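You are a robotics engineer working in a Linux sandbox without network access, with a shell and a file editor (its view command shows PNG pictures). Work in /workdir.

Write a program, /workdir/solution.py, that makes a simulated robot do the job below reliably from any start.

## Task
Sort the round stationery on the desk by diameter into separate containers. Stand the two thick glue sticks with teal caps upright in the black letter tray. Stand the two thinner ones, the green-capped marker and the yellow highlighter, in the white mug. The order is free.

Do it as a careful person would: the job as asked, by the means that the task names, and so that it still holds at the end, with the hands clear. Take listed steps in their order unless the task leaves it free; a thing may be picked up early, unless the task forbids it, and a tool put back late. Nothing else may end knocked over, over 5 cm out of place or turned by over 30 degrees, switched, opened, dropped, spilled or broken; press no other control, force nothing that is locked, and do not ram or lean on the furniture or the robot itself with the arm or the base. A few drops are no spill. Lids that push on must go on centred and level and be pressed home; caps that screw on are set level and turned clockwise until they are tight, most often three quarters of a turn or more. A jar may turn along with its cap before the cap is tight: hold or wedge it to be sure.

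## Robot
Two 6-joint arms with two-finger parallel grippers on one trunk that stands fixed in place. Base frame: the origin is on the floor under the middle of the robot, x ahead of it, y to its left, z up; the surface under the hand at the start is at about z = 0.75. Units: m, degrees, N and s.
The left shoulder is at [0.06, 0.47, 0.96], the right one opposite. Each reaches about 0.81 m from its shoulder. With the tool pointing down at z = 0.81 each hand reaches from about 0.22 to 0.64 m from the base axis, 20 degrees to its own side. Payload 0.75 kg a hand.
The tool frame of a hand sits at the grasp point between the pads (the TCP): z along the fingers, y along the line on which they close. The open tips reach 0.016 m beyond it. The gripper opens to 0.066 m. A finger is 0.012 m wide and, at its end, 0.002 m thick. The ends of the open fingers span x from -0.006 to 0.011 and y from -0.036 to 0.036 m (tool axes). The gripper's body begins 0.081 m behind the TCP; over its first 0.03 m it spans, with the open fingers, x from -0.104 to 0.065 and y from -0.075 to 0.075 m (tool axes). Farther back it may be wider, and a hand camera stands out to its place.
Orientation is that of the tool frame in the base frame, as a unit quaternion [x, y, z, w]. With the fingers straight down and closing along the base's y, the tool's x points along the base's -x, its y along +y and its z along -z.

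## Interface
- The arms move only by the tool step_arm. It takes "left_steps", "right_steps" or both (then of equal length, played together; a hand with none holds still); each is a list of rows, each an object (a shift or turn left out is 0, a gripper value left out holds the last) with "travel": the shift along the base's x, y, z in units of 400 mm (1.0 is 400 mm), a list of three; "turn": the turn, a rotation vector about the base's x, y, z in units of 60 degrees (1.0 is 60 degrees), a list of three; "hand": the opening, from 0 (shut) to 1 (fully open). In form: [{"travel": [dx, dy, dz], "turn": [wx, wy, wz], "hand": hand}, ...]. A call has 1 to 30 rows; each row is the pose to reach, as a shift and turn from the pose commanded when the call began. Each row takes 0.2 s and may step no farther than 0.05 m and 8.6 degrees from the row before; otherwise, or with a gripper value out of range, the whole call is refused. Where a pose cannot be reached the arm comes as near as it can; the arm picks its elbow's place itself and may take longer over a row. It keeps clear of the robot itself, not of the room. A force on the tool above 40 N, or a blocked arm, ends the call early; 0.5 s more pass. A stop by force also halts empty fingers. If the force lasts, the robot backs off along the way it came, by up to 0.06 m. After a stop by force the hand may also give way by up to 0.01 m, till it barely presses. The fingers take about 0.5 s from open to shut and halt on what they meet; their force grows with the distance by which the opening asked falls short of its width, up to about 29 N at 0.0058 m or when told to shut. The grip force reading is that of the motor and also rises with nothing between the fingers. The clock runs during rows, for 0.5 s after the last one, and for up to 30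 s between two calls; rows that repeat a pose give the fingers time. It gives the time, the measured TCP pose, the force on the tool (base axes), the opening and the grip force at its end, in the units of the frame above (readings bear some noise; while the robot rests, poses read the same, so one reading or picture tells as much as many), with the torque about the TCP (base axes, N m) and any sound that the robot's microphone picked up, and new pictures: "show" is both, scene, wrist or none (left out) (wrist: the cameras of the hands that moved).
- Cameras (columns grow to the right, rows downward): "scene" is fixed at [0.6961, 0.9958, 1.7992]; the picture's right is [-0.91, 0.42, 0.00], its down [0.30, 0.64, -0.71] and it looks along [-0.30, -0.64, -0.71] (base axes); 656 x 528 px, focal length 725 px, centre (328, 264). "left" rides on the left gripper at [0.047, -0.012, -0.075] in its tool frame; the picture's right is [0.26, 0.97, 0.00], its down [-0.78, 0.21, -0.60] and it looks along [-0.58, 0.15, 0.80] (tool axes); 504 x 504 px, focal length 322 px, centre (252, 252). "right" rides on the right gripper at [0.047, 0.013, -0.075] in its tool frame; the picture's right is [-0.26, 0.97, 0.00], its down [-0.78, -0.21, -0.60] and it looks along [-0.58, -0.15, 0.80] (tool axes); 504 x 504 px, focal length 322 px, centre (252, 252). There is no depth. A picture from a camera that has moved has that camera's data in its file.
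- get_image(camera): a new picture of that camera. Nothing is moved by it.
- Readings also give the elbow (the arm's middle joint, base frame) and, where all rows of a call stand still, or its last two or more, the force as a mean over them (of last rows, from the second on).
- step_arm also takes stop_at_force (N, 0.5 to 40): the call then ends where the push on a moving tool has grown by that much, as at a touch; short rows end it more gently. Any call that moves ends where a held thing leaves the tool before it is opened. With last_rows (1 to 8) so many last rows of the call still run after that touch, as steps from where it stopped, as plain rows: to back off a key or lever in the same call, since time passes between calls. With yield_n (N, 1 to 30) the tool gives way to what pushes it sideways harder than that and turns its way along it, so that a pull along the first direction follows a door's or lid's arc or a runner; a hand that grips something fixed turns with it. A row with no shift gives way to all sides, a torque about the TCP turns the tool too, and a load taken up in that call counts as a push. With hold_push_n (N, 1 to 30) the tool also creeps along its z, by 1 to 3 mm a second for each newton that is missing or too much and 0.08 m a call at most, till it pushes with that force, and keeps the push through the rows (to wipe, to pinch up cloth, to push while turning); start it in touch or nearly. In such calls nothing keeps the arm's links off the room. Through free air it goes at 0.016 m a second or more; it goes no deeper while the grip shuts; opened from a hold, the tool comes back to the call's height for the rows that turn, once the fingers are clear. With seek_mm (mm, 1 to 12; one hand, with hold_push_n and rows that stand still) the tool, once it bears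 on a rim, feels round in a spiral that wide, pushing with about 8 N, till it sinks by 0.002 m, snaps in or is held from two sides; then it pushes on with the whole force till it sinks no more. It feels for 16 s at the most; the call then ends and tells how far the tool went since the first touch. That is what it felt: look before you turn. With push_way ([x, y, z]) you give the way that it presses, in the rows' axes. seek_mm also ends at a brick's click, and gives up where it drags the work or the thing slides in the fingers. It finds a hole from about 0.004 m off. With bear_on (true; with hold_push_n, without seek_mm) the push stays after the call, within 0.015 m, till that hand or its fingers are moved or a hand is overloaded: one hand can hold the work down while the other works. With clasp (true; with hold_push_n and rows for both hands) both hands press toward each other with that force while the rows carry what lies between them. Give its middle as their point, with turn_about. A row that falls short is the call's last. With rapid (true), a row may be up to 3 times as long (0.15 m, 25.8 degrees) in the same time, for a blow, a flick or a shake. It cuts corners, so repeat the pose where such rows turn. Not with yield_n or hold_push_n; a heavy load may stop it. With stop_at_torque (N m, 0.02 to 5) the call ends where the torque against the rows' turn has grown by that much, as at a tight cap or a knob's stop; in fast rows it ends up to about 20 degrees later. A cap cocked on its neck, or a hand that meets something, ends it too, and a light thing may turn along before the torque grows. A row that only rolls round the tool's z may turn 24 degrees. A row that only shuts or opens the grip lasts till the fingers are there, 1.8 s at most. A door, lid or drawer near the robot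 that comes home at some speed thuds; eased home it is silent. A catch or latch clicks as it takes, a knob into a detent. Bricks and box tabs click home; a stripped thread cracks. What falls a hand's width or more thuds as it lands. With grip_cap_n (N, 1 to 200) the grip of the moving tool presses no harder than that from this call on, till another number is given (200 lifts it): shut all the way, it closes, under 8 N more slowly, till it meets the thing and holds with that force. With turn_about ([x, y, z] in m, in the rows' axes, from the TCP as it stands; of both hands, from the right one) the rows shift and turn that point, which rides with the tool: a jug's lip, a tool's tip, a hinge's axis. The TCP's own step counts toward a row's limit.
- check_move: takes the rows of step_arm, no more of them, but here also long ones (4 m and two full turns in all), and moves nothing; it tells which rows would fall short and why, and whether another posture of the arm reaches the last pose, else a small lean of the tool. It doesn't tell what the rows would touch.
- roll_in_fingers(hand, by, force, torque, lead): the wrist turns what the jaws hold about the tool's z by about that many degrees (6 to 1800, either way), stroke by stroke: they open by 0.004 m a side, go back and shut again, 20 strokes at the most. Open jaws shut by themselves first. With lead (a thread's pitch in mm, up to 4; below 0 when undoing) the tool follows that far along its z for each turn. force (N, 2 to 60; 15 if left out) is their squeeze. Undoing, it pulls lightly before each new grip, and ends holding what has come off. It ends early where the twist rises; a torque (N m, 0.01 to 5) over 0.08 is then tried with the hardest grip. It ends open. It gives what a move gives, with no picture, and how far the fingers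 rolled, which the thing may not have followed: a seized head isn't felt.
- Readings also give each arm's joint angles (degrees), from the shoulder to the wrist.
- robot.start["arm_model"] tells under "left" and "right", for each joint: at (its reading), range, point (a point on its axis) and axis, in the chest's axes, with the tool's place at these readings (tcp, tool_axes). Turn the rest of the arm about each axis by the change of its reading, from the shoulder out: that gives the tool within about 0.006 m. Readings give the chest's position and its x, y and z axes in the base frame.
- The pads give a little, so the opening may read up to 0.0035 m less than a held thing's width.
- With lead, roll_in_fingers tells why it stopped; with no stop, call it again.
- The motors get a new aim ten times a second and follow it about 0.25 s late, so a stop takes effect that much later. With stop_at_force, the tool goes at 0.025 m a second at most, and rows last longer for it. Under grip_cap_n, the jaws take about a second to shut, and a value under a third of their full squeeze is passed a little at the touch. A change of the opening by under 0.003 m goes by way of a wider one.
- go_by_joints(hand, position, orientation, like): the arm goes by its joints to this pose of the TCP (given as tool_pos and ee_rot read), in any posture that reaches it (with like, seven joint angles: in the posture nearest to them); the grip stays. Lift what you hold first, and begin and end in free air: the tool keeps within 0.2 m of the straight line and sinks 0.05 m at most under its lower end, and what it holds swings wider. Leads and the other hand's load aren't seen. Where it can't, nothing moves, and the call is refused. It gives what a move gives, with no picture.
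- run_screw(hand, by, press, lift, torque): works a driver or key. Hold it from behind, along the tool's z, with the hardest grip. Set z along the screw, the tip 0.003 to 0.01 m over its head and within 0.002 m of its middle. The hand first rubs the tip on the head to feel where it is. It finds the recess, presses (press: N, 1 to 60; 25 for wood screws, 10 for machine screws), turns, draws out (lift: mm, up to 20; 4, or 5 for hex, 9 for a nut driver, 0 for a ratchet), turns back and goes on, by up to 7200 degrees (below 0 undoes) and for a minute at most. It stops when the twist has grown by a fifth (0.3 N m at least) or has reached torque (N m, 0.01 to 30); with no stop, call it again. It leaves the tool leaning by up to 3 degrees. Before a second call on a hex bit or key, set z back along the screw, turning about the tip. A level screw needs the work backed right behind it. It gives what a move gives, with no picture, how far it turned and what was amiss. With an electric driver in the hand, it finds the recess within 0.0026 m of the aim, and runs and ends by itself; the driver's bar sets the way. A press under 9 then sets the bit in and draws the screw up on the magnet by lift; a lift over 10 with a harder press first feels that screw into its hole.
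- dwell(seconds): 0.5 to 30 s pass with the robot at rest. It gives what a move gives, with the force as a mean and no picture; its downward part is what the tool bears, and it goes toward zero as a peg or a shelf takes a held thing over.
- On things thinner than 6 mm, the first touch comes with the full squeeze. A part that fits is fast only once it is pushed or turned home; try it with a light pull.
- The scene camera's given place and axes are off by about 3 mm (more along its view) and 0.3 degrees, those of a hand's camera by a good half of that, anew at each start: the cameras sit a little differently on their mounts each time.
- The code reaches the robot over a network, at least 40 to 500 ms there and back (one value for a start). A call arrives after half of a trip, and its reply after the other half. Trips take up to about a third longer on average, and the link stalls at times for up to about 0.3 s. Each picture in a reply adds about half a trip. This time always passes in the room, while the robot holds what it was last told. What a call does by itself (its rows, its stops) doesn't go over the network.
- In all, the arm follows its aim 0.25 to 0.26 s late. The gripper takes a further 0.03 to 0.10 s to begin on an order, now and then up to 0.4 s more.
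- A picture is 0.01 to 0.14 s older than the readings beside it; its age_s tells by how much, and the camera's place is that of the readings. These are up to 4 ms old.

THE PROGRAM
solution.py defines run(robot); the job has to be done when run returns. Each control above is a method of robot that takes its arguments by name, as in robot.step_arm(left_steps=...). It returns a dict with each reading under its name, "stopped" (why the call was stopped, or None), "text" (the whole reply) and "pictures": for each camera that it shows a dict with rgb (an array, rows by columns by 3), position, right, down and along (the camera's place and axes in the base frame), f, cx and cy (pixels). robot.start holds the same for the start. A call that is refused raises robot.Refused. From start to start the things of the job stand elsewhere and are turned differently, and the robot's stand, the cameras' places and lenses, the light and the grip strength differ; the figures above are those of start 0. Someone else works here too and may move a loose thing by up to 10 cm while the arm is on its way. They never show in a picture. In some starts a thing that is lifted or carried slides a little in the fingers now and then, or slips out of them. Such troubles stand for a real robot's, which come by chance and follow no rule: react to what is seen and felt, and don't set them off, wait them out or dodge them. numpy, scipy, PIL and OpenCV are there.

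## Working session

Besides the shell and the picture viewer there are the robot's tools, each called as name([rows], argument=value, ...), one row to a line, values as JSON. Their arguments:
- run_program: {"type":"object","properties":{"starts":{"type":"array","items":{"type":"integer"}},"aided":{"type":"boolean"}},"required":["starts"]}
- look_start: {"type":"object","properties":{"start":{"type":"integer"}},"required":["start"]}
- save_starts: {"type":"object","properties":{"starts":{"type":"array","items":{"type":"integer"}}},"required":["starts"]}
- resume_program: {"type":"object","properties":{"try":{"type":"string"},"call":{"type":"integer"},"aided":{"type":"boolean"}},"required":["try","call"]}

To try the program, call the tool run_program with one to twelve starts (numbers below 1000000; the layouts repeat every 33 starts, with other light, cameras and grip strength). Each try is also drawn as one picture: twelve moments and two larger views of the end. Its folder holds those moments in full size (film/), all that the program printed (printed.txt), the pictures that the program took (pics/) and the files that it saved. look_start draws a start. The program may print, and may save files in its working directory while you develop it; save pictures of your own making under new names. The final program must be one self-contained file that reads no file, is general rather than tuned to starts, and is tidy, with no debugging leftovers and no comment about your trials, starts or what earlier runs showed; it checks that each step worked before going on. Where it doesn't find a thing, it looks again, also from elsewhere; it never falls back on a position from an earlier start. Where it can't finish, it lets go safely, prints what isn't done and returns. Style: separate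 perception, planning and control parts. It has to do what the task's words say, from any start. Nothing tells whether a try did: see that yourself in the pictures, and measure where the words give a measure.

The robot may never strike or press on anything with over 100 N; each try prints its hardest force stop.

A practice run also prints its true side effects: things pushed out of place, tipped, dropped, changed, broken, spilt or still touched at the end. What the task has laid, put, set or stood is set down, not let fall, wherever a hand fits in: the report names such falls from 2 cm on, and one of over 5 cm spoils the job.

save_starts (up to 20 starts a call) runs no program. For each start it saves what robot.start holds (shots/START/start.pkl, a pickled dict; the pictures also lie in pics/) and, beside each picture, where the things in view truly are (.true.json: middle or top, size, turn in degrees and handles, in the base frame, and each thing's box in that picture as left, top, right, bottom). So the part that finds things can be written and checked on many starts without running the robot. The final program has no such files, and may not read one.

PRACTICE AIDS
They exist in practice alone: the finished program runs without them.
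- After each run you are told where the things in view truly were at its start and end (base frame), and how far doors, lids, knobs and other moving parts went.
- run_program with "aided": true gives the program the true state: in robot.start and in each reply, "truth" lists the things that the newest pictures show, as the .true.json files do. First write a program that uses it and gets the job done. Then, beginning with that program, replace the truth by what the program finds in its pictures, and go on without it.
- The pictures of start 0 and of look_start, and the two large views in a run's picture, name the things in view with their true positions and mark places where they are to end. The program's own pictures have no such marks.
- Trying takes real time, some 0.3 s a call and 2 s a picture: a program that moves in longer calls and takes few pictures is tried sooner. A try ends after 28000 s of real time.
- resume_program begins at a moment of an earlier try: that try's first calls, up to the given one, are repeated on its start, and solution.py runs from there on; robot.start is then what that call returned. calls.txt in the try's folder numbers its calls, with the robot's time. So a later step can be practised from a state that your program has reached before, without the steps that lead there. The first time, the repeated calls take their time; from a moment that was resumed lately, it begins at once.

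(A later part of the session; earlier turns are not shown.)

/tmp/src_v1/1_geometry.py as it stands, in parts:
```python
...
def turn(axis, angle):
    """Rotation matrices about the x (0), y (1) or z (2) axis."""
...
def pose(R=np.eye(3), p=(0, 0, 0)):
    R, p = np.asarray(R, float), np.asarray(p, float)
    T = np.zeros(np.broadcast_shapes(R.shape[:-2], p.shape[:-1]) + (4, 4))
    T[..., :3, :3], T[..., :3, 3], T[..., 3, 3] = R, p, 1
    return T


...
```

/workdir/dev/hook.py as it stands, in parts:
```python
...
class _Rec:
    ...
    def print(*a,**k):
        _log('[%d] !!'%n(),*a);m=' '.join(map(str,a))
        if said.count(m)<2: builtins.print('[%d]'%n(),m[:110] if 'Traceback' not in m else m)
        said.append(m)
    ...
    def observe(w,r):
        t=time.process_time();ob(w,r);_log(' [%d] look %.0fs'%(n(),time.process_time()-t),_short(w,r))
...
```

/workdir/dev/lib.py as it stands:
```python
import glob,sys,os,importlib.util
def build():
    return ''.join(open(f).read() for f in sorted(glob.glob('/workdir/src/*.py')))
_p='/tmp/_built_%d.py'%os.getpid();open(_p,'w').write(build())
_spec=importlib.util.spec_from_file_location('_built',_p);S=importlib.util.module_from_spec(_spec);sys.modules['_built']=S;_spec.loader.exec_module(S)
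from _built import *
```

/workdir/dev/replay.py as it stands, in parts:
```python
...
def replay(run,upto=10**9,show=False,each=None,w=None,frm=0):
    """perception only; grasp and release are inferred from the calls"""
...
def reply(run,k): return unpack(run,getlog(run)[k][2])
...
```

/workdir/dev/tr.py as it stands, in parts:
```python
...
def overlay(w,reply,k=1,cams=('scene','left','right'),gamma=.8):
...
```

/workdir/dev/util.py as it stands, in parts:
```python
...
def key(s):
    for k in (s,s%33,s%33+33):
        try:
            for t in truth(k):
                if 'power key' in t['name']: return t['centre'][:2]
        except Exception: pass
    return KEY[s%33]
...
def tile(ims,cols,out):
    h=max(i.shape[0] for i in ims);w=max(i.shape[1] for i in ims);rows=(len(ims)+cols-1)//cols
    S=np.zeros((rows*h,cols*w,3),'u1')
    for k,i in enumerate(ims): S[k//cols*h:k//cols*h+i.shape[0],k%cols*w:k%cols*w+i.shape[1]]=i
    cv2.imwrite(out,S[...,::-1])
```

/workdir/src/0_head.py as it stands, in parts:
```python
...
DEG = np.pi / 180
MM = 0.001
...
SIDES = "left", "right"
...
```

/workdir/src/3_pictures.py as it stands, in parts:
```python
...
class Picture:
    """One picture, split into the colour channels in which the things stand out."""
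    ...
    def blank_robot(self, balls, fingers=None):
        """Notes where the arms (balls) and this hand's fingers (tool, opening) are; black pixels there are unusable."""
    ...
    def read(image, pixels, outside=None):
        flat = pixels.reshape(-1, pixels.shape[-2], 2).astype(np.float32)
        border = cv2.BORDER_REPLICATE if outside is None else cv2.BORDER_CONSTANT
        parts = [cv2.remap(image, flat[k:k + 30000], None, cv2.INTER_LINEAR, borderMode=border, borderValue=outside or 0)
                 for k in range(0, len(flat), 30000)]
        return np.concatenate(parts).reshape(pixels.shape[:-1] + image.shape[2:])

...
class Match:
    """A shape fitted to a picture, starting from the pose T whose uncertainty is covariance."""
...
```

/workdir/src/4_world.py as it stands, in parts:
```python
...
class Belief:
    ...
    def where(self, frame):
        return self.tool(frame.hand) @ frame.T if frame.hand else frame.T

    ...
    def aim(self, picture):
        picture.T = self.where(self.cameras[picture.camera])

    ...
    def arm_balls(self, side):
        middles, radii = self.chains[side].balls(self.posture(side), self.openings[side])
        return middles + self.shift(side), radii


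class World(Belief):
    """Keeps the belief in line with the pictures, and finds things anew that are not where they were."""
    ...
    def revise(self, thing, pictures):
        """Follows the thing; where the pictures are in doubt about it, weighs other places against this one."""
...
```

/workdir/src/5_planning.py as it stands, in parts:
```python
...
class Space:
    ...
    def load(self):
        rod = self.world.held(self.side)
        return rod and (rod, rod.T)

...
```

```bash
cd /workdir; head -40 runs/013_start14/trace.txt | cut -c1-220; echo; grep -n "" runs/013_start0/trace.txt | sed -n 14,45p | cut -c1-220; cat dev/replay.py dev/tr.py
```

```text
 [0] look 5s mug:2,7,1S mar:1,8,0S hig:0,7,0S fir:0,9,0S sec:2,6,0S let:8,9,0S mon:-
 [5] look 7s mug:3,4,1LRS mar:1,4,0LS hig:1,3,0LRS fir:2,6,1LRS sec:4,4,0LRS let:9,6,0LRS mon:-
[5] VIEW right [420. -50. 790.] True
 [8] look 1s mug:3,3,1LRS mar:1,4,0LS hig:1,3,0LRS fir:1,6,1LRS sec:3,4,0LRS let:8,6,0LRS mon:-
[8] VIEW right [ 400. -350.  790.] True
 [11] look 2s mug:4,3,1LRS mar:2,4,0RS hig:2,3,0LRS fir:2,5,1LRS sec:4,4,1LRS let:8,6,0LRS mon:-
[11] VIEW left [420. 300. 790.] True
 [14] look 1s mug:4,4,1RS mar:2,4,0RS hig:2,3,0RS fir:2,5,1RS sec:4,4,1RS let:8,6,0LRS mon:-
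[14] VIEW left [600.  50. 790.] True
 [17] look 1s mug:4,3,1LRS mar:3,4,0RS hig:2,3,0RS fir:2,5,1RS sec:4,4,0LRS let:8,6,0LRS mon:-
[17] VIEW left [300. 100. 790.] True
 [20] look 1s mug:4,2,1LRS mar:2,3,0LRS hig:2,2,0LRS fir:1,4,1LRS sec:3,3,0LRS let:7,6,0LRS mon:-
[20] VIEW right [ 550. -300.  790.] True
 [23] look 1s mug:4,2,1LRS mar:3,2,0LRS hig:3,1,0LRS fir:2,4,1LS sec:4,3,0LS let:7,5,0LS mon:-
[23] !! the monitor is not to be seen
 [24] look 1s mug:4,2,1LRS mar:3,2,0LRS hig:3,1,0LRS fir:2,4,1LS sec:4,3,0LS let:7,5,0LS mon:-
 [29] look 1s mug:4,2,1LRS mar:3,2,0LS hig:3,1,0LRS fir:2,4,1LRS sec:4,3,0LRS let:7,5,0LRS mon:-
[29] VIEW right [420. -50. 790.] True
 [32] look 1s mug:4,2,1LRS mar:3,2,0S hig:3,1,0LRS fir:2,4,1LRS sec:4,3,0LRS let:7,5,0LRS mon:-
[32] VIEW right [ 400. -350.  790.] True
 [35] look 1s mug:4,2,1LS mar:3,2,0RS hig:3,1,0LRS fir:2,4,1LS sec:4,3,1LS let:7,5,0LS mon:-
[35] VIEW left [420. 300. 790.] True
 [38] look 1s mug:4,2,1S mar:3,2,0RS hig:3,1,0RS fir:2,4,1S sec:4,3,1S let:7,5,0LS mon:-
[38] VIEW left [600.  50. 790.] True
 [41] look 1s mug:3,4,1S mar:2,4,0RS hig:2,3,0RS fir:1,5,1S sec:3,5,0L let:6,7,0S mon:7,7,0LS
[44] PICK first glue stick left cost 0.7 tilt 15 q [ 53  30  80  11  59 -42] route 1 open 46 at [353  21 832] in first glue stick 
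 [46] look 0s mug:4,4,1RS mar:2,4,0LS hig:2,3,0LRS fir:1,5,1LRS sec:3,5,0RS let:6,7,0S mon:5,4,0RS
 [48] glide x2 miss [-0.5  0.5 -0.3] 0.3deg
 [49] look 1s mug:4,4,1RS mar:2,4,0LS hig:2,3,0LRS fir:1,5,1LR sec:3,5,0RS let:6,7,0S mon:5,4,0S
 [51] glide x2 miss [ 0.6 -2.   3.6] 0.5deg
 [52] look 0s mug:4,4,1RS mar:2,4,0S hig:2,3,0LRS fir:1,5,1LR sec:3,5,0RS let:6,7,0S mon:5,4,0S
 [53] glide x1 miss [-0.8  0.4 -0.1] 0.3deg
 [55] look 1s mug:4,4,1RS mar:2,4,0LS hig:2,3,0RS fir@2,5,0L sec:3,5,0RS let:6,7,0S mon:5,4,0RS
 [56] glide x1 miss [-1.5 -1.4  3. ] 0.6deg
 [57] look 1s mug:4,4,1LRS mar:2,4,0S hig:2,3,0RS fir@2,5,0L sec:3,5,0RS let:6,7,0RS mon:5,4,0RS
[57] SET first glue stick left cost 0.4 tilt 14 q [ 19  18  86  14  72 -75] route 1 open 44 at [477 280 836] in letter tray 
   held [10.6  0.5 33.1] -165.5 width 23.1
 [59] look 1s mug:4,4,1LRS mar:2,4,0S hig:2,3,0LRS fir@2,5,0L sec:3,5,0R let:6,7,0RS mon:(616,-261,750)LS
 [61] glide x2 miss [-1.4  0.3 -1. ] 0.4deg
 [62] look 1s mug:4,4,1LRS mar:2,4,0S hig:2,3,0LRS fir@2,5,0L sec:3,5,0RS let:6,7,0RS mon:(616,-261,750)S

14:[21] SET first glue stick left cost 0.5 tilt 21 q [ 26   0 111 -22  70  93] route 1 open 44 at [397 386 836] in letter tray 
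15:   held [16.9  0.4 30.8] -159.0 width 23.5
16: [23] look 12s mug:5,-1,1RS mar:2,0,0 hig:4,-2,0RS fir@3,-5,1L sec:5,2,1RS let:19,3,0S mon:5,-1,0RS
17: [24] glide x1 miss [ 0.6 -0.4  0.7] 0.6deg
18: [25] look 9s mug:5,-1,1RS mar:2,0,0S hig:4,-2,0RS fir@4,-5,1L sec:5,2,1RS let:19,3,0S mon:5,-1,0RS
19: [27] glide x2 miss [-0.5 -0.2 -2.2] 0.3deg
20: [28] look 9s mug:5,-1,1RS mar:2,0,0S hig:4,-2,0RS fir@3,-5,1L sec:5,2,1RS let:19,3,0S mon:5,-1,0RS
21:   held [16.9  0.4 30.8] -159.0 width 23.5
22: [30] glide x1 miss [ 0.2  0.4 -0.8] 0.5deg
23: [31] look 12s mug:5,-1,1RS mar:3,-1,0 hig:5,-2,0RS fir:3,-1,1LS sec:5,2,1RS let:20,3,0S mon:6,-1,0RS
24:[32] PICK second glue stick left cost 1.8 tilt 22 q [ 62  30  80 -24  72 100] route 1 open 46 at [372  95 833] in second glue stick 
25: [34] look 12s mug:5,-1,1RS mar:2,-1,0S hig:5,-3,0RS fir:3,-1,1S sec:5,1,1LRS let:19,3,0LS mon:6,-1,0RS
26: [35] glide x1 miss [-1.1 -0.5 -0.7] 0.3deg
27: [36] look 13s mug:5,-1,1RS mar:2,-1,0S hig:5,-3,0RS fir:3,-1,1S sec:5,1,1LRS let:19,3,0L mon:6,-1,0RS
28: [37] glide x1 miss [-0.1  0.1  0.4] 0.4deg
29: [38] look 0s mug:5,-1,1RS mar:2,-1,0S hig:5,-3,0RS fir:4,-1,1LS sec:5,1,1LS let:18,3,-1LS mon:5,-1,0RS
30: [40] look 1s mug:5,-1,1RS mar:3,-1,0S hig:5,-3,0RS fir:4,-1,1S sec@5,1,1L let:18,3,-1S mon:6,-1,0RS
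31: [41] glide x1 miss [-0.3 -0.6  2.2] 0.4deg
32: [42] look 2s mug:5,-1,1RS mar:3,-1,0S hig:5,-3,0RS fir:4,-1,1S sec@4,0,1L let:18,3,-1S mon:6,-1,0RS
33:[42] SET second glue stick left cost 1.5 tilt 21 q [ 38   5 104 -20  80 118] route 1 open 44 at [369 313 833] in letter tray 
34:   held [14.1  0.2 28.8] -159.1 width 23.5
35: [44] look 14s mug:5,-1,1RS mar:3,-1,0 hig:5,-3,0RS fir:4,-1,1S sec@4,-1,0L let:18,3,-1S mon:6,-1,0RS
36: [45] glide x1 miss [ 0.  -0.8  0. ] 0.4deg
37: [46] look 10s mug:5,-1,1RS mar:(260,21,759) hig:5,-3,0RS fir:4,-1,1S sec@4,0,1L let:- mon:6,-1,0RS
38:[46] !! the letter tray is not where it was
39: [47] glide x1 miss [-0.7 -0.1  0.1] 0.4deg
40: [48] look 9s mug:5,-1,1RS mar:3,-1,0 hig:5,-3,0RS fir:4,-1,1S sec@4,-1,0L let:- mon:6,-1,0RS
41:[48] VIEW right [420. -50. 790.] True
42: [51] look 11s mug:5,-1,1RS mar:2,-1,0 hig:5,-2,0RS fir:3,-1,1S sec@3,0,1L let:- mon:6,-1,0RS
43:[51] VIEW right [ 400. -350.  790.] True
44: [54] look 11s mug:4,-1,1S mar:2,-1,0 hig:4,-2,0RS fir:3,-1,1S sec@3,-1,1L let:- mon:5,-1,0S
45:[54] VIEW right [420. 300. 790.] True
from tr import *
import re,time,copy
np.set_printoptions(precision=2,suppress=True,linewidth=170)
_h=open('/workdir/dev/hook.py').read();exec(_h[_h.index('_NAMES='):_h.index('_LINES')]);exec(_h[_h.index('def _short'):_h.index('def _instrument')])
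def rdir(run): return '/workdir/runs/'+run
def getlog(run): return pickle.load(open(rdir(run)+'/log.pkl','rb'))
def unpack(run,r):
    r=dict(r)
    if isinstance(r.get('pictures'),int):
        P=pickle.load(open(rdir(run)+'/look_%03d.pkl'%r['pictures'],'rb'))
        r['pictures']={c:{**p,'rgb':cv2.imdecode(np.frombuffer(p['rgb'],'u1'),1)} for c,p in P.items()}
    return r
def replay(run,upto=10**9,show=False,each=None,w=None,frm=0):
    """perception only; grasp and release are inferred from the calls"""
    L=getlog(run)
    if w is None:
        st=unpack(run,L[0][2]);w=World(st);w.observe({**st,'pictures':{'scene':st['pictures']['scene']}});w.lose(w.tray)
        if show: print(' [0]',_short(w,st))
    for k,(n,a,r) in enumerate(L):
        if k<=frm or isinstance(r,str): continue
        if k>upto: break
        side=next((s for s in SIDES if s+'_steps' in a),None);rows=a.get('%s_steps'%side,[{}]);hands=[x['hand'] for x in rows if 'hand' in x]
        if hands and hands[-1]>0 and w.held(side): w.release(w.held(side))
        if isinstance(r['pictures'],int):
            r=unpack(run,r);t=time.process_time()
            if each and each(w,k,r): return w
            w.observe(r)
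            if show: print(' [%d] %.0fs'%(k,time.process_time()-t),_short(w,r),flush=True)
        else: w.read(r)
        if hands and hands[-1]==0 and w.openings[side]>.008:
            tp=w.tool(side)[:3,3];rod=min([t for t in w.things if isinstance(t.shape,Rod) and t.T is not None],key=lambda t:t.shape.distance(carry(inv(t.T),tp[None]))[0]);w.grasp(rod,side)
        for s in SIDES:
            if w.held(s) and w.openings[s]<w.held(s).shape.radius: w.lose(w.held(s))
    return w
def reply(run,k): return unpack(run,getlog(run)[k][2])
if __name__=='__main__':
    replay(sys.argv[1],int(sys.argv[2]) if len(sys.argv)>2 else 10**9,True)
from lib import *
from util import *
def true_things(th,keyxy=None):
    out=[]
    for t in th:
        n=t['name'];y=t.get('yaw',0)*DEG
        if n=='glue stick' and t['tilt']<20: out.append((n,GLUE_STICK,pose(p=[*t['centre'][:2],t['foot_top_z'][0]+.0485])))
        if n=='marker pen': out.append((n,MARKER,pose(lying(y),[*t['centre'][:2],.759])))
        if n=='highlighter': out.append((n,HIGHLIGHTER,pose(lying(y),[*t['centre'][:2],.7583])))
        if n=='mug': out.append((n,Mug(),pose(turn(2,y),np.r_[t['centre'][:2],.75]-.019*heading(y))))
        if n=='tray': out.append((n,Tray(),pose(turn(2,y),[*t['top'][:2],.75])))
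    if keyxy is not None: out.append(('monitor',Monitor(),pose(turn(2,-3.4*DEG),[keyxy[0]-.04,keyxy[1]+.002,.75])))
    return out
def toolpose(r,side): return pose(Rotation.from_quat(r[side+'_ee_rot']).as_matrix(),r[side+'_tool_pos'])
def joints(r,side): return np.radians(np.delete(r[side+'_joint angles'],2))
def draw(im,pic,shape,T,hidden=None,k=2):
    o=Outline(pic,shape,T,hidden);off,f,seen=o.measure(2)
    for p,a,b,c in zip(o.pixels,off,f,seen):
        cv2.circle(im,tuple(np.round(((p+.5)*k-.5)*16).astype(int)),18,(0,255,0) if b else (255,0,0) if c else (90,90,255),-1,cv2.LINE_AA,4)
NAMES={'mug':'mug','marker':'marker pen','highlighter':'highlighter','first glue stick':'glue stick','second glue stick':'glue stick','letter tray':'tray','monitor':'monitor'}
def errors(w,TH):
    out={}
    for t in w.things:
        c=[T for n,sh,T in TH if n==NAMES[t.name]]
        if t.T is None: out[t.name]=None;continue
        if not c: out[t.name]=(np.zeros(3),0);continue
        E=w.where(t);T=min(c,key=lambda T:norm(T[:3,3]-E[:3,3]))
        a=np.degrees(np.arccos(np.clip(E[:3,2]@T[:3,2] if t.shape.is_round else abs(E[:3,0]@T[:3,0]),-1,1)))
        out[t.name]=((E[:3,3]-T[:3,3])/MM,a)
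    return out
def short(w,TH):
    e=errors(w,TH)
    return ' '.join('%s:%s'%(t.name[:3],'-' if e[t.name] is None else '%.0f,%.0f,%.0f/%.0f%s#%d'%(*e[t.name][0],e[t.name][1],''.join(c[0].upper() for c in t.witnesses),0)) for t in w.things)
def overlay(w,reply,k=1,cams=('scene','left','right'),gamma=.8):
    ims=[]
    for c in cams:
        if c not in reply['pictures']: continue
        d=reply['pictures'][c];pic=Picture(c,d);w.aim(pic)
        pic.blank_robot([w.arm_balls(o) for o in SIDES if o!=c],(w.told[c],w.openings[c]) if c in SIDES else None)
        im=cv2.resize((255*(np.asarray(d['rgb'])/255.)**gamma).astype('u1'),None,fx=k,fy=k,interpolation=cv2.INTER_CUBIC)
        for t in w.things:
            if t.T is not None: draw(im,pic,t.shape,w.where(t),w.hiding(t),k)
        ims.append(im)
    return ims
def trace(w,names):
    f=w.follow
    def follow(t,pics):
        T=w.where(t);m=f(t,pics)
        if t.name in names: print('   ',t.name,(T[:3,3]/MM).round(),T[:3,2].round(2),'->',(w.where(t)[:3,3]/MM).round(),[(p.camera,x.shown,x.missed) for p,x in zip(pics,m)])
        return m
    w.follow=follow
```

View /workdir/runs/013_start14/film.png

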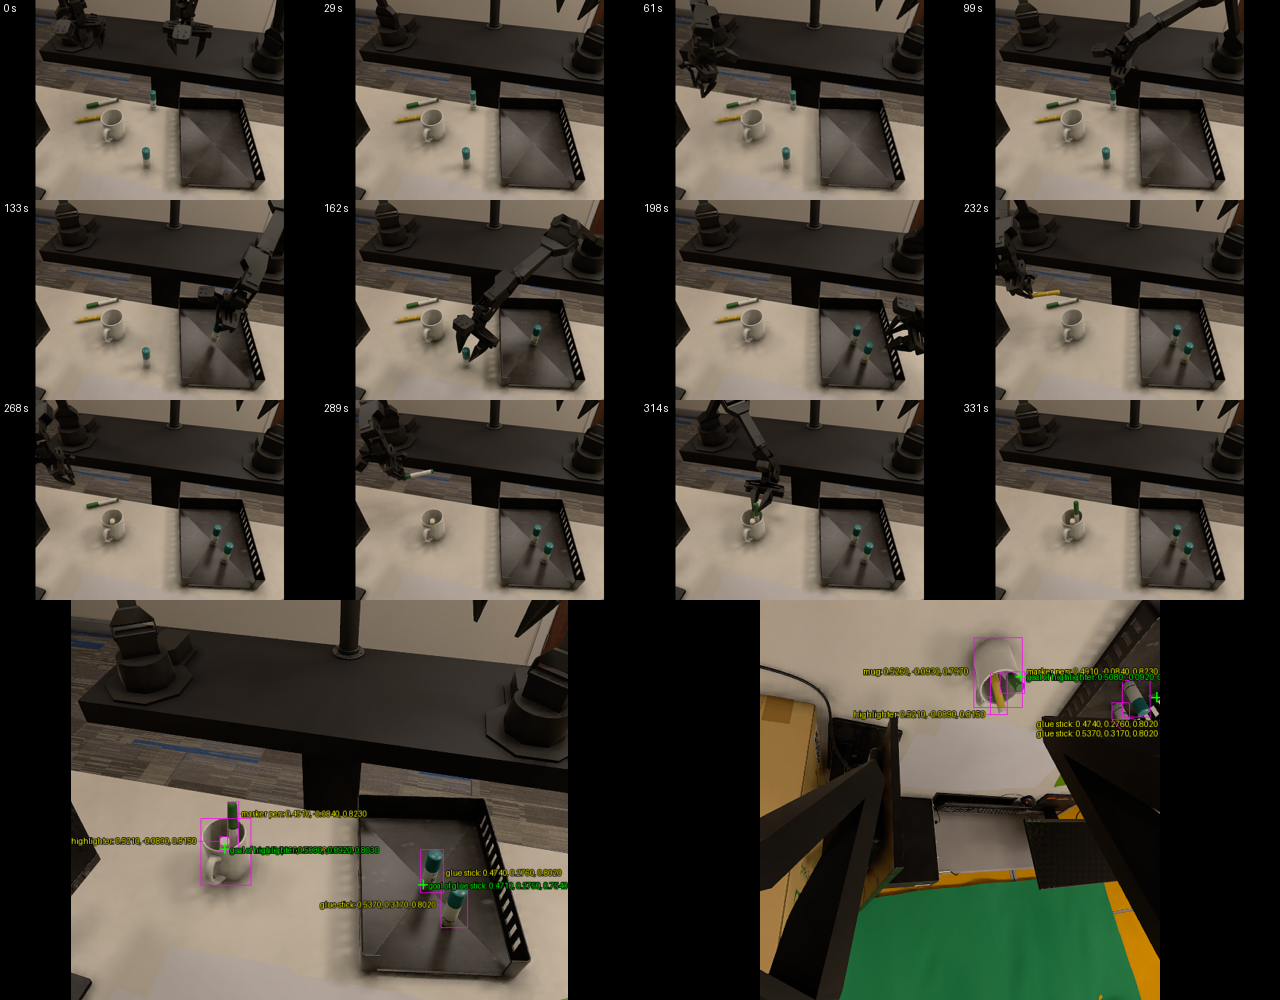

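```bash
cd /workdir/dev; cat lib.py util.py par.sh; cat > t_a.py <<'E'
from replay import *
from replay import _short
ims=[]
for k in (5,8,11,23):
    r=reply('013_start14',k); ims.append(r['pictures']['right']['rgb'])
for k in (5,17,20,41):
    r=reply('013_start14',k); ims.append(r['pictures']['left']['rgb'])
im=np.vstack([np.hstack(ims[:4]),np.hstack(ims[4:])])
im=(255*(im/255.)**.7).astype('u1')
cv2.imwrite('a.png',cv2.resize(im,None,fx=.75,fy=.75)[...,::-1])
E
OMP_NUM_THREADS=1 python3 t_a.py
```

```text
import glob,sys,os,importlib.util
def build():
    return ''.join(open(f).read() for f in sorted(glob.glob('/workdir/src/*.py')))
_p='/tmp/_built_%d.py'%os.getpid();open(_p,'w').write(build())
_spec=importlib.util.spec_from_file_location('_built',_p);S=importlib.util.module_from_spec(_spec);sys.modules['_built']=S;_spec.loader.exec_module(S)
from _built import *
import json,pickle,numpy as np,cv2
def load(s): return pickle.load(open(f'/workdir/shots/{s}/start.pkl','rb'))
def truth(s):
    T={}
    for c in ['scene','left','right']:
        for t in json.load(open(f'/workdir/shots/{s}/pics/000_{c}.true.json'))['things']:
            T[(t['name'],tuple(t.get('centre',t.get('top'))))]=t
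    return list(T.values())
KEY={0:(.549,-.217),23:(.599,-.217),24:(.649,-.217),26:(.549,-.217),28:(.599,-.267)}
def key(s):
    for k in (s,s%33,s%33+33):
        try:
            for t in truth(k):
                if 'power key' in t['name']: return t['centre'][:2]
        except Exception: pass
    return KEY[s%33]
def proj(p,X):
    q=(np.asarray(X,float)-p['position'])@np.array([p['right'],p['down'],p['along']]).T
    return q[...,:2]/q[...,2:]*p['f']+[p['cx']-.5,p['cy']-.5]
def back(p,u,v,z):
    d=p['along']+p['right']*(u+.5-p['cx'])/p['f']+p['down']*(v+.5-p['cy'])/p['f']
    return p['position']+d*(z-p['position'][2])/d[2]
def drawbox(im,p,c,yaw,lo,hi,col,k=1):
    C=np.array([[x,y,z] for x in(lo[0],hi[0]) for y in(lo[1],hi[1]) for z in(lo[2],hi[2])]);a=np.radians(yaw)
    C=C@np.array([[np.cos(a),np.sin(a),0],[-np.sin(a),np.cos(a),0],[0,0,1]])+c
    for i in range(8):
        for j in range(i):
            if bin(i^j).count('1')==1:
                X=np.linspace(C[i],C[j],40);X=X[(X-p['position'])@p['along']>.05]
                if len(X)>1: cv2.polylines(im,[np.round(((proj(p,X)+.5)*k-.5)*16).astype('i4')],False,col,1,cv2.LINE_AA,4)
def tile(ims,cols,out):
    h=max(i.shape[0] for i in ims);w=max(i.shape[1] for i in ims);rows=(len(ims)+cols-1)//cols
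    S=np.zeros((rows*h,cols*w,3),'u1')
    for k,i in enumerate(ims): S[k//cols*h:k//cols*h+i.shape[0],k%cols*w:k%cols*w+i.shape[1]]=i
    cv2.imwrite(out,S[...,::-1])
export OMP_NUM_THREADS=1 OPENBLAS_NUM_THREADS=1
p=$1; shift; a=(); b=(); i=0; for x in "$@"; do if ((i++%2)); then b+=($x); else a+=($x); fi; done
python3 $p ${a[@]} > /tmp/o1 2>&1 & python3 $p ${b[@]} > /tmp/o2 2>&1; wait; cat /tmp/o1 /tmp/o2
```

View /workdir/dev/a.png

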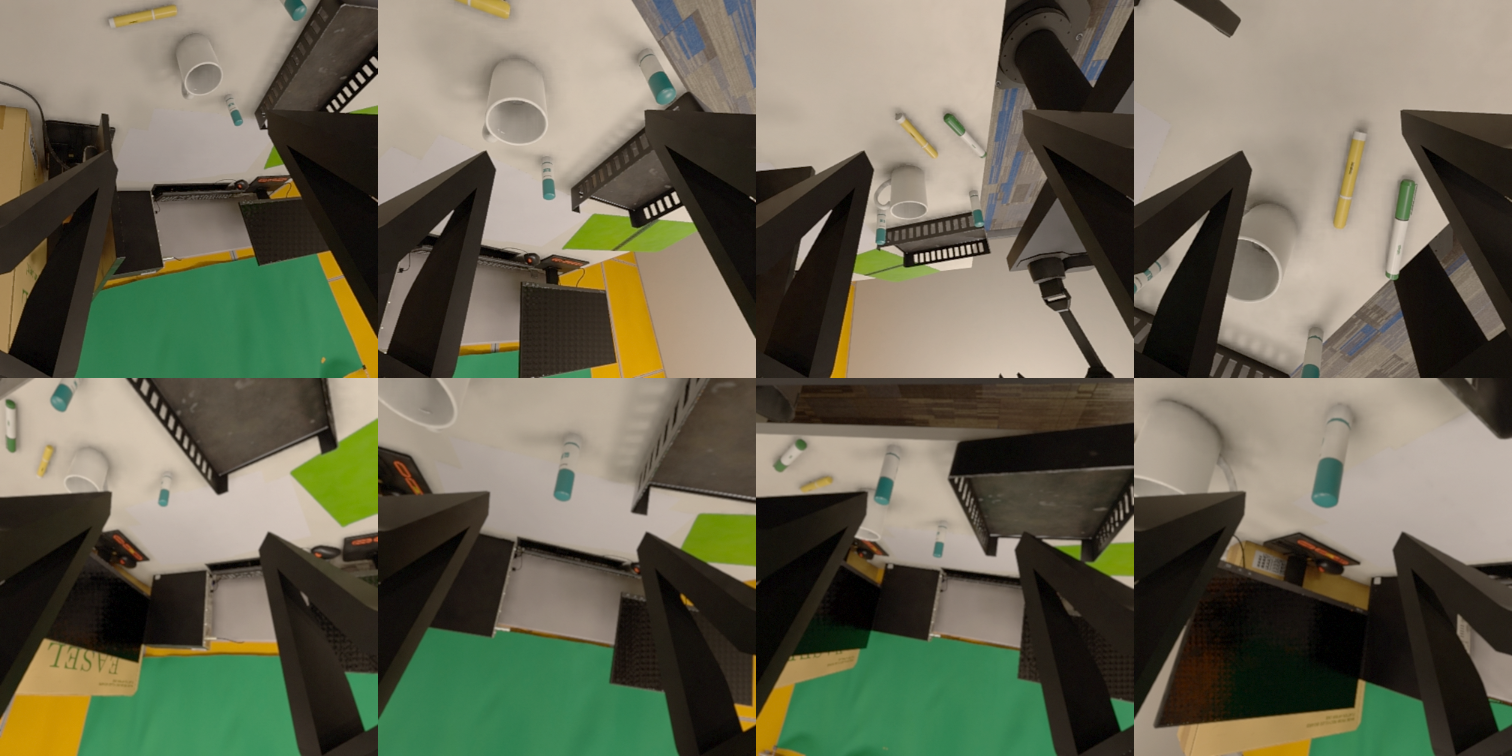

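```bash
cd /workdir/dev; cat > t_mon.py <<'E'
from tr import *
import time
for s in map(int,sys.argv[1:]):
    st=load(s);w=World(st);w.read(st)
    pic=Picture('scene',st['pictures']['scene']);w.aim(pic);pic.blank_robot([w.arm_balls(a) for a in SIDES])
    k=key(s);T=pose(turn(2,-3.4*DEG),[k[0]-.04,k[1]+.002,.75])
    m=Match(pic,w.monitor.shape,T,np.diag((np.array([.1,.1,1,5,5,1])*np.repeat([DEG,MM],3))**2),None,w.rng)
    w.revise(w.monitor,[pic])
    print(s,(T[:2,3]/MM).round(),'true fit',m.shown,m.missed,'%.2f'%m.share,'found',None if w.monitor.T is None else ((w.monitor.T-T)[:2,3]/MM).round())
E
bash par.sh t_mon.py $(seq 0 39) | sort -n
```

```text
0 [ 509. -215.] true fit 64 4 0.94 found [14.  3.]
1 [ 559. -215.] true fit 45 7 0.66 found [ 1. 14.]
2 [ 509. -215.] true fit 38 9 0.56 found [  2. -12.]
3 [ 559. -215.] true fit 46 2 0.68 found [2. 2.]
4 [ 609. -215.] true fit 28 12 0.41 found [ 2. 25.]
5 [ 559. -215.] true fit 40 22 0.59 found [-9. -1.]
6 [ 559. -165.] true fit 37 5 0.54 found [-19. -20.]
7 [ 559. -215.] true fit 57 4 0.84 found [-6.  2.]
8 [ 609. -165.] true fit 49 15 0.72 found [-8. 11.]
9 [ 559. -265.] true fit 50 9 0.74 found [-0. 13.]
10 [ 609. -265.] true fit 51 11 0.75 found [ 3. 13.]
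11 [ 559. -165.] true fit 66 2 0.97 found [ 1. -9.]
12 [ 609. -215.] true fit 44 10 0.65 found [ 66. -15.]
13 [ 609. -215.] true fit 55 13 0.81 found [ 1. -8.]
14 [ 609. -265.] true fit 19 0 0.28 found None
15 [ 559. -265.] true fit 51 11 0.75 found [ 5. 25.]
16 [ 609. -165.] true fit 54 11 0.79 found [3. 3.]
17 [ 559. -215.] true fit 60 5 0.88 found [ 1. -8.]
18 [ 559. -165.] true fit 55 13 0.81 found [ 4. 12.]
19 [ 559. -265.] true fit 36 2 0.53 found [-7.  2.]
20 [ 609. -165.] true fit 60 8 0.88 found [-9. 13.]
21 [ 609. -165.] true fit 47 12 0.69 found [-29. -51.]
22 [ 559. -265.] true fit 45 22 0.66 found [-9. 12.]
23 [ 559. -215.] true fit 42 15 0.62 found [-8. 13.]
24 [ 609. -215.] true fit 59 9 0.87 found [2. 1.]
25 [ 559. -215.] true fit 56 12 0.82 found [2. 2.]
26 [ 509. -215.] true fit 66 2 0.97 found [13.  3.]
27 [ 559. -265.] true fit 59 3 0.87 found [ -9. -10.]
28 [ 559. -265.] true fit 52 16 0.76 found [1. 3.]
29 [ 559. -165.] true fit 42 4 0.62 found [-7.  5.]
30 [ 609. -165.] true fit 63 2 0.93 found [-8.  3.]
31 [ 509. -215.] true fit 36 5 0.53 found [3. 2.]
32 [ 509. -215.] true fit 54 3 0.79 found [ -7. -10.]
33 [ 509. -215.] true fit 42 16 0.62 found [ 0. 27.]
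34 [ 559. -215.] true fit 36 9 0.53 found [ -7. -10.]
35 [ 509. -215.] true fit 53 4 0.78 found [-6.  3.]
36 [ 559. -215.] true fit 61 7 0.90 found [2. 2.]
37 [ 609. -215.] true fit 54 14 0.79 found [-7. 24.]
38 [ 559. -215.] true fit 42 23 0.62 found [4. 2.]
39 [ 559. -165.] true fit 7 9 0.10 found None
```

```bash
cd /workdir/dev; sed -n 1,13p ../runs/013_start0/trace.txt | cut -c1-200;  sed -n 46,60p ../runs/013_start0/trace.txt | cut -c1-200; cat > t_a.py <<'E'
from replay import *
from replay import _short
ims=[]
def each(w,k,r):
    if k in(5,): 
        w2=copy.deepcopy(w);w2.observe(r);ims.extend(overlay(w2,r))
    if k==46:
        w.read(r);ims.extend(overlay(w,r));pickle.dump(w,open('/tmp/w46.pkl','wb'));return True
replay('013_start0',46,False,each)
tile(ims,3,'a.png')
E
OMP_NUM_THREADS=1 python3 t_a.py
```

```text
 [0] look 5s mug:2,-4,1S mar:1,-3,0S hig:4,-5,0S fir:2,-4,0S sec:3,-2,0S let:23,2,0S mon:4,1,0S
 [5] look 10s mug:2,-3,1LRS mar:0,-2,0S hig:3,-5,0LRS fir:2,-3,0LRS sec:2,-1,0RS let:- mon:4,-2,0RS
[5] VIEW right [420. -50. 790.] True
 [8] look 13s mug:5,-2,1LRS mar:3,-1,0S hig:6,-3,0LRS fir:6,-1,1LRS sec:6,0,1RS let:20,4,0LS mon:6,-2,0S
[11] PICK first glue stick left cost 1.2 tilt 23 q [55 30 81 -5 47 12] route 1 open 46 at [410   4 832] in first glue stick 
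 [13] look 0s mug:5,-1,1RS mar:3,0,0S hig:5,-2,0RS fir:6,0,1LRS sec:6,2,1RS let:21,3,0S mon:5,-1,0RS
 [14] glide x1 miss [-0.2 -0.2 -1.1] 0.5deg
 [15] look 0s mug:5,-1,1RS mar:3,0,0S hig:5,-2,0RS fir:5,1,1LR sec:6,2,1S let:21,3,0S mon:5,-1,0RS
 [16] glide x1 miss [-1.5  0.2 -0.8] 0.4deg
 [17] look 1s mug:4,-1,1RS mar:2,0,0S hig:4,-2,0RS fir:5,0,1L sec:5,2,1S let:20,3,0S mon:5,-1,0RS
 [19] look 1s mug:4,-1,1RS mar:2,0,0S hig:4,-2,0RS fir@5,0,0L sec:5,2,1S let:20,3,0S mon:5,-1,0RS
 [20] glide x1 miss [-1.6 -1.1  5.8] 0.6deg
 [21] look 1s mug:5,-1,1LRS mar:2,0,0S hig:4,-2,0LRS fir@4,0,0L sec:5,2,1RS let:19,3,0S mon:5,-1,0RS
 [59] look 9s mug:4,-2,1S mar:2,-1,0 hig:4,-3,0S fir:3,-1,1RS sec@3,-1,1L let:5,0,0LRS mon:5,-1,0S
[62] SET second glue stick left cost 1.1 tilt 21 q [ 39   4 106 -19  80 119] route 1 open 44 at [357 309 833] in letter tray 
   held [14.1  0.2 28.8] -159.1 width 23.5
 [64] look 1s mug:4,-2,1RS mar:(259,21,759) hig:4,-3,0RS fir:3,-1,1LS sec@3,0,0L let:5,0,0LRS mon:5,-1,0RS
 [65] glide x1 miss [ 1.4 -0.2 -0.8] 0.3deg
 [66] look 1s mug:4,-2,1RS mar:2,-1,0 hig:4,-3,0RS fir:3,-1,1S sec@4,-1,0L let:5,0,0RS mon:5,-1,0RS
 [67] glide x1 miss [-0.  -0.4 -1.5] 0.4deg
 [68] look 2s mug:4,-2,1RS mar:(259,21,759) hig:4,-3,0RS fir:3,-1,1S sec@4,0,0L let:5,0,0RS mon:5,-1,0RS
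   held [14.   0.2 28.8] -159.1 width 23.5
 [70] glide x1 miss [-1.   0.7  0.1] 0.2deg
 [71] look 1s mug:4,-2,1RS mar:2,-1,0 hig:4,-3,0RS fir:3,0,1LS sec:3,0,1LS let:5,0,0LRS mon:5,-1,0RS
[74] PICK highlighter right cost 3.7 tilt -7 q [ 18  12 107   7  56 126] route 1 open 39 at [ 441 -313  766] in highlighter 
 [76] look 0s mug:4,-2,1LS mar:2,-1,0S hig:4,-3,0LRS fir:3,-1,1S sec:3,0,1S let:5,0,0LS mon:5,-1,0S
 [77] glide x1 miss [-0.6  0.5  0.7] 0.3deg
 [78] look 0s mug:3,-2,1LS mar:1,-1,0S hig:4,-3,0LRS fir:3,-1,1S sec:3,0,1S let:5,0,0LS mon:5,-1,0S
```

View /workdir/dev/a.png

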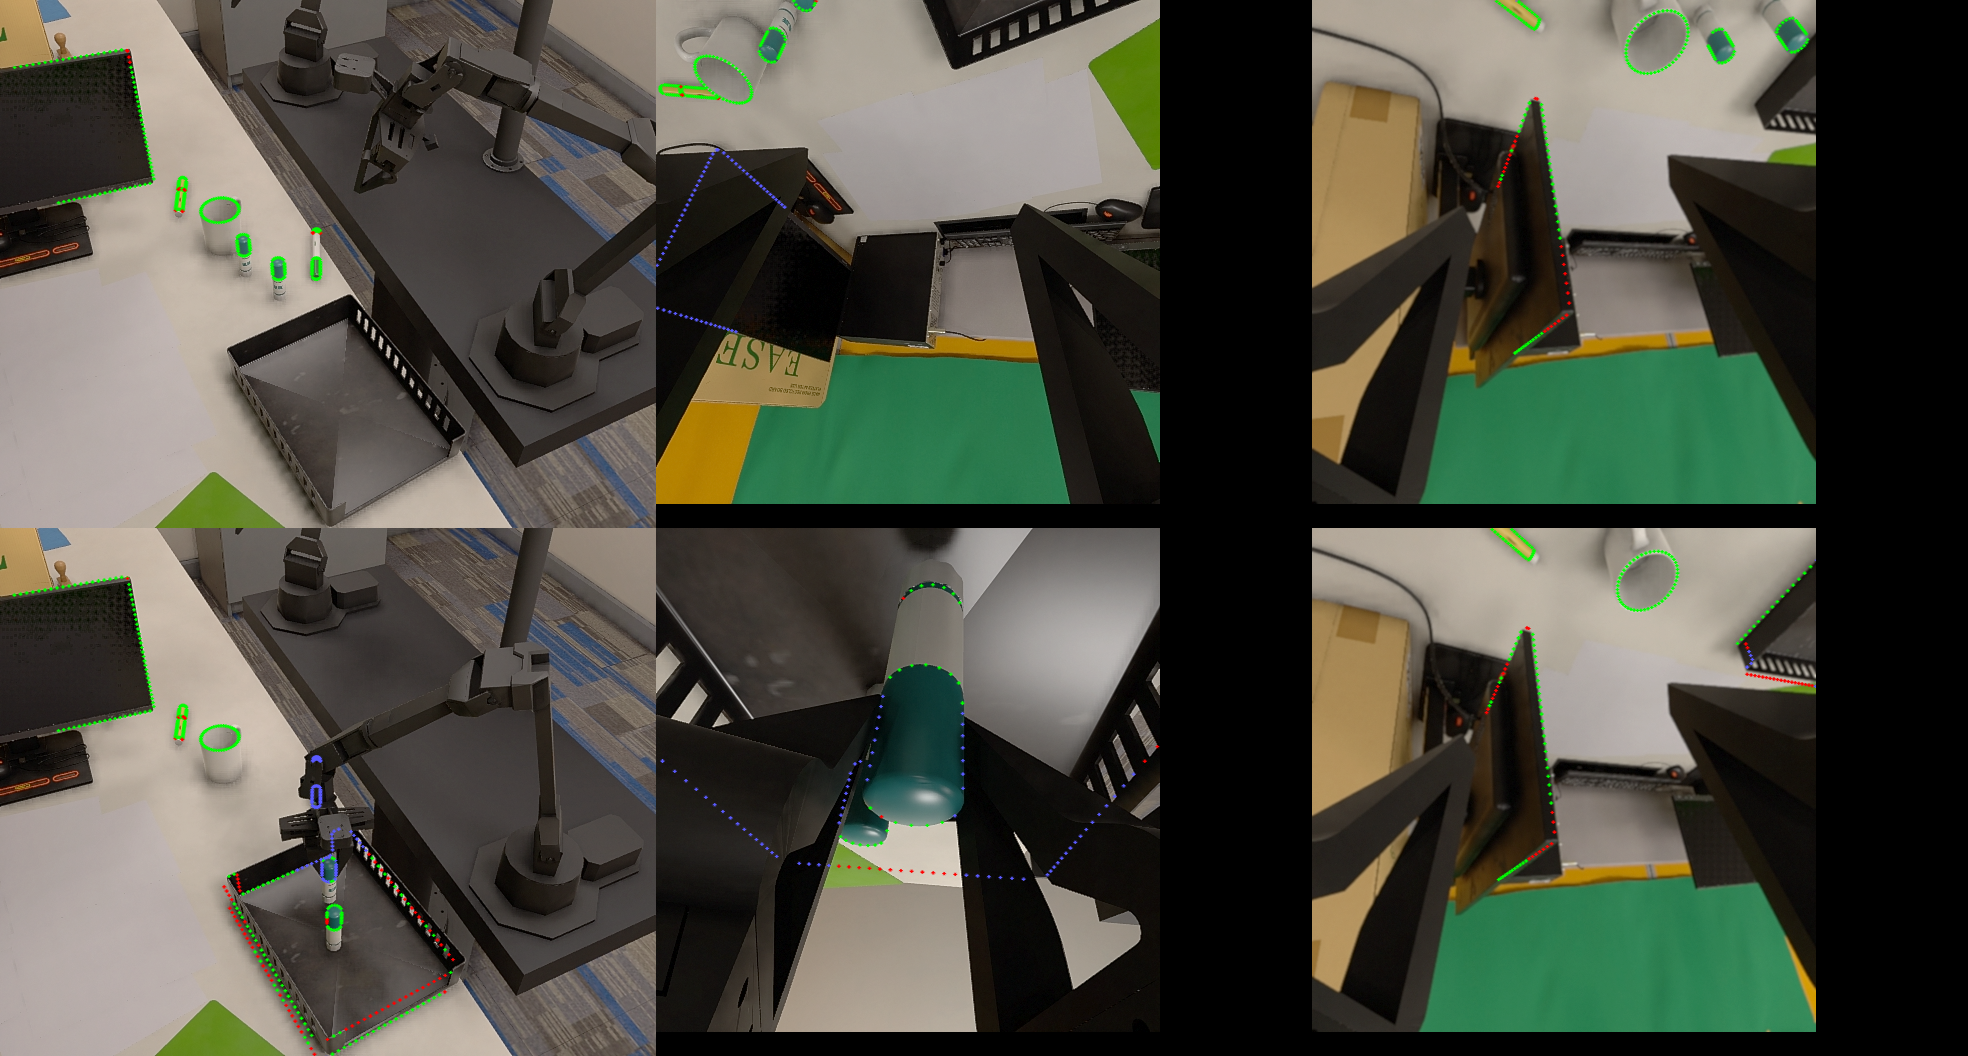

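```bash
cd /workdir/dev; cat > t_a.py <<'E'
from replay import *
from replay import _short
def each(w,k,r):
    if k==5:
        print([ (t['top'],t['yaw']) for t in r['truth'] if t['name']=='tray'])
        f=w.follow
        def follow(t,pics):
            T=w.where(t);m=f(t,pics)
            if t is w.tray: print('   ',(T[:2,3]/MM).round(),round(np.arctan2(T[1,0],T[0,0])/DEG),'->',(w.where(t)[:2,3]/MM).round(),round(np.arctan2(t.T[1,0],t.T[0,0])/DEG),[(p.camera,x.shown,x.missed) for p,x in zip(pics,m)])
            return m
        w.follow=follow
        w.observe(r);return True
replay('013_start0',46,False,each)
E
OMP_NUM_THREADS=1 python3 t_a.py
```

```text
[([0.374, 0.379, 0.754], -174.0)]
    [400. 387.] -174 -> [397. 382.] -175 [('scene', 109, 41)]
    [397. 382.] -175 -> [397. 382.] -175 [('left', 9, 22), ('right', 18, 16)]
    [400. 387.] 6 -> [397. 382.] 6 [('scene', 111, 57)]
    [397. 382.] 6 -> [395. 382.] 5 [('left', 23, 7), ('right', 13, 17)]
    [350. 337.] 96 -> [350. 337.] 96 [('scene', 76, 75)]
    [337. 437.] 90 -> [337. 437.] 90 [('scene', 64, 86)]
    [337. 437.] -90 -> [337. 437.] -90 [('scene', 84, 85)]
    [375. 325.] 96 -> [377. 331.] 96 [('left', 28, 16)]
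    [612. 550.] -66 -> [612. 550.] -64 [('left', 29, 7)]
    [375. 362.] 6 -> [378. 356.] 6 [('left', 24, 8)]
    [337. 325.] -84 -> [336. 327.] -84 [('left', 27, 0)]
    [375. 375.] -174 -> [376. 376.] -174 [('left', 27, 0)]
    [ 675. -525.] 174 -> [ 675. -525.] 174 [('right', 19, 19)]
    [ 662. -300.] -66 -> [ 662. -300.] -66 [('right', 0, 46)]
    [ 675. -375.] 180 -> [ 675. -375.] 180 [('right', 10, 46)]
    [ 587. -325.] 108 -> [ 587. -325.] 108 [('right', 0, 22)]
    [375. 350.] 78 -> [375. 350.] 78 [('right', 14, 19)]
```

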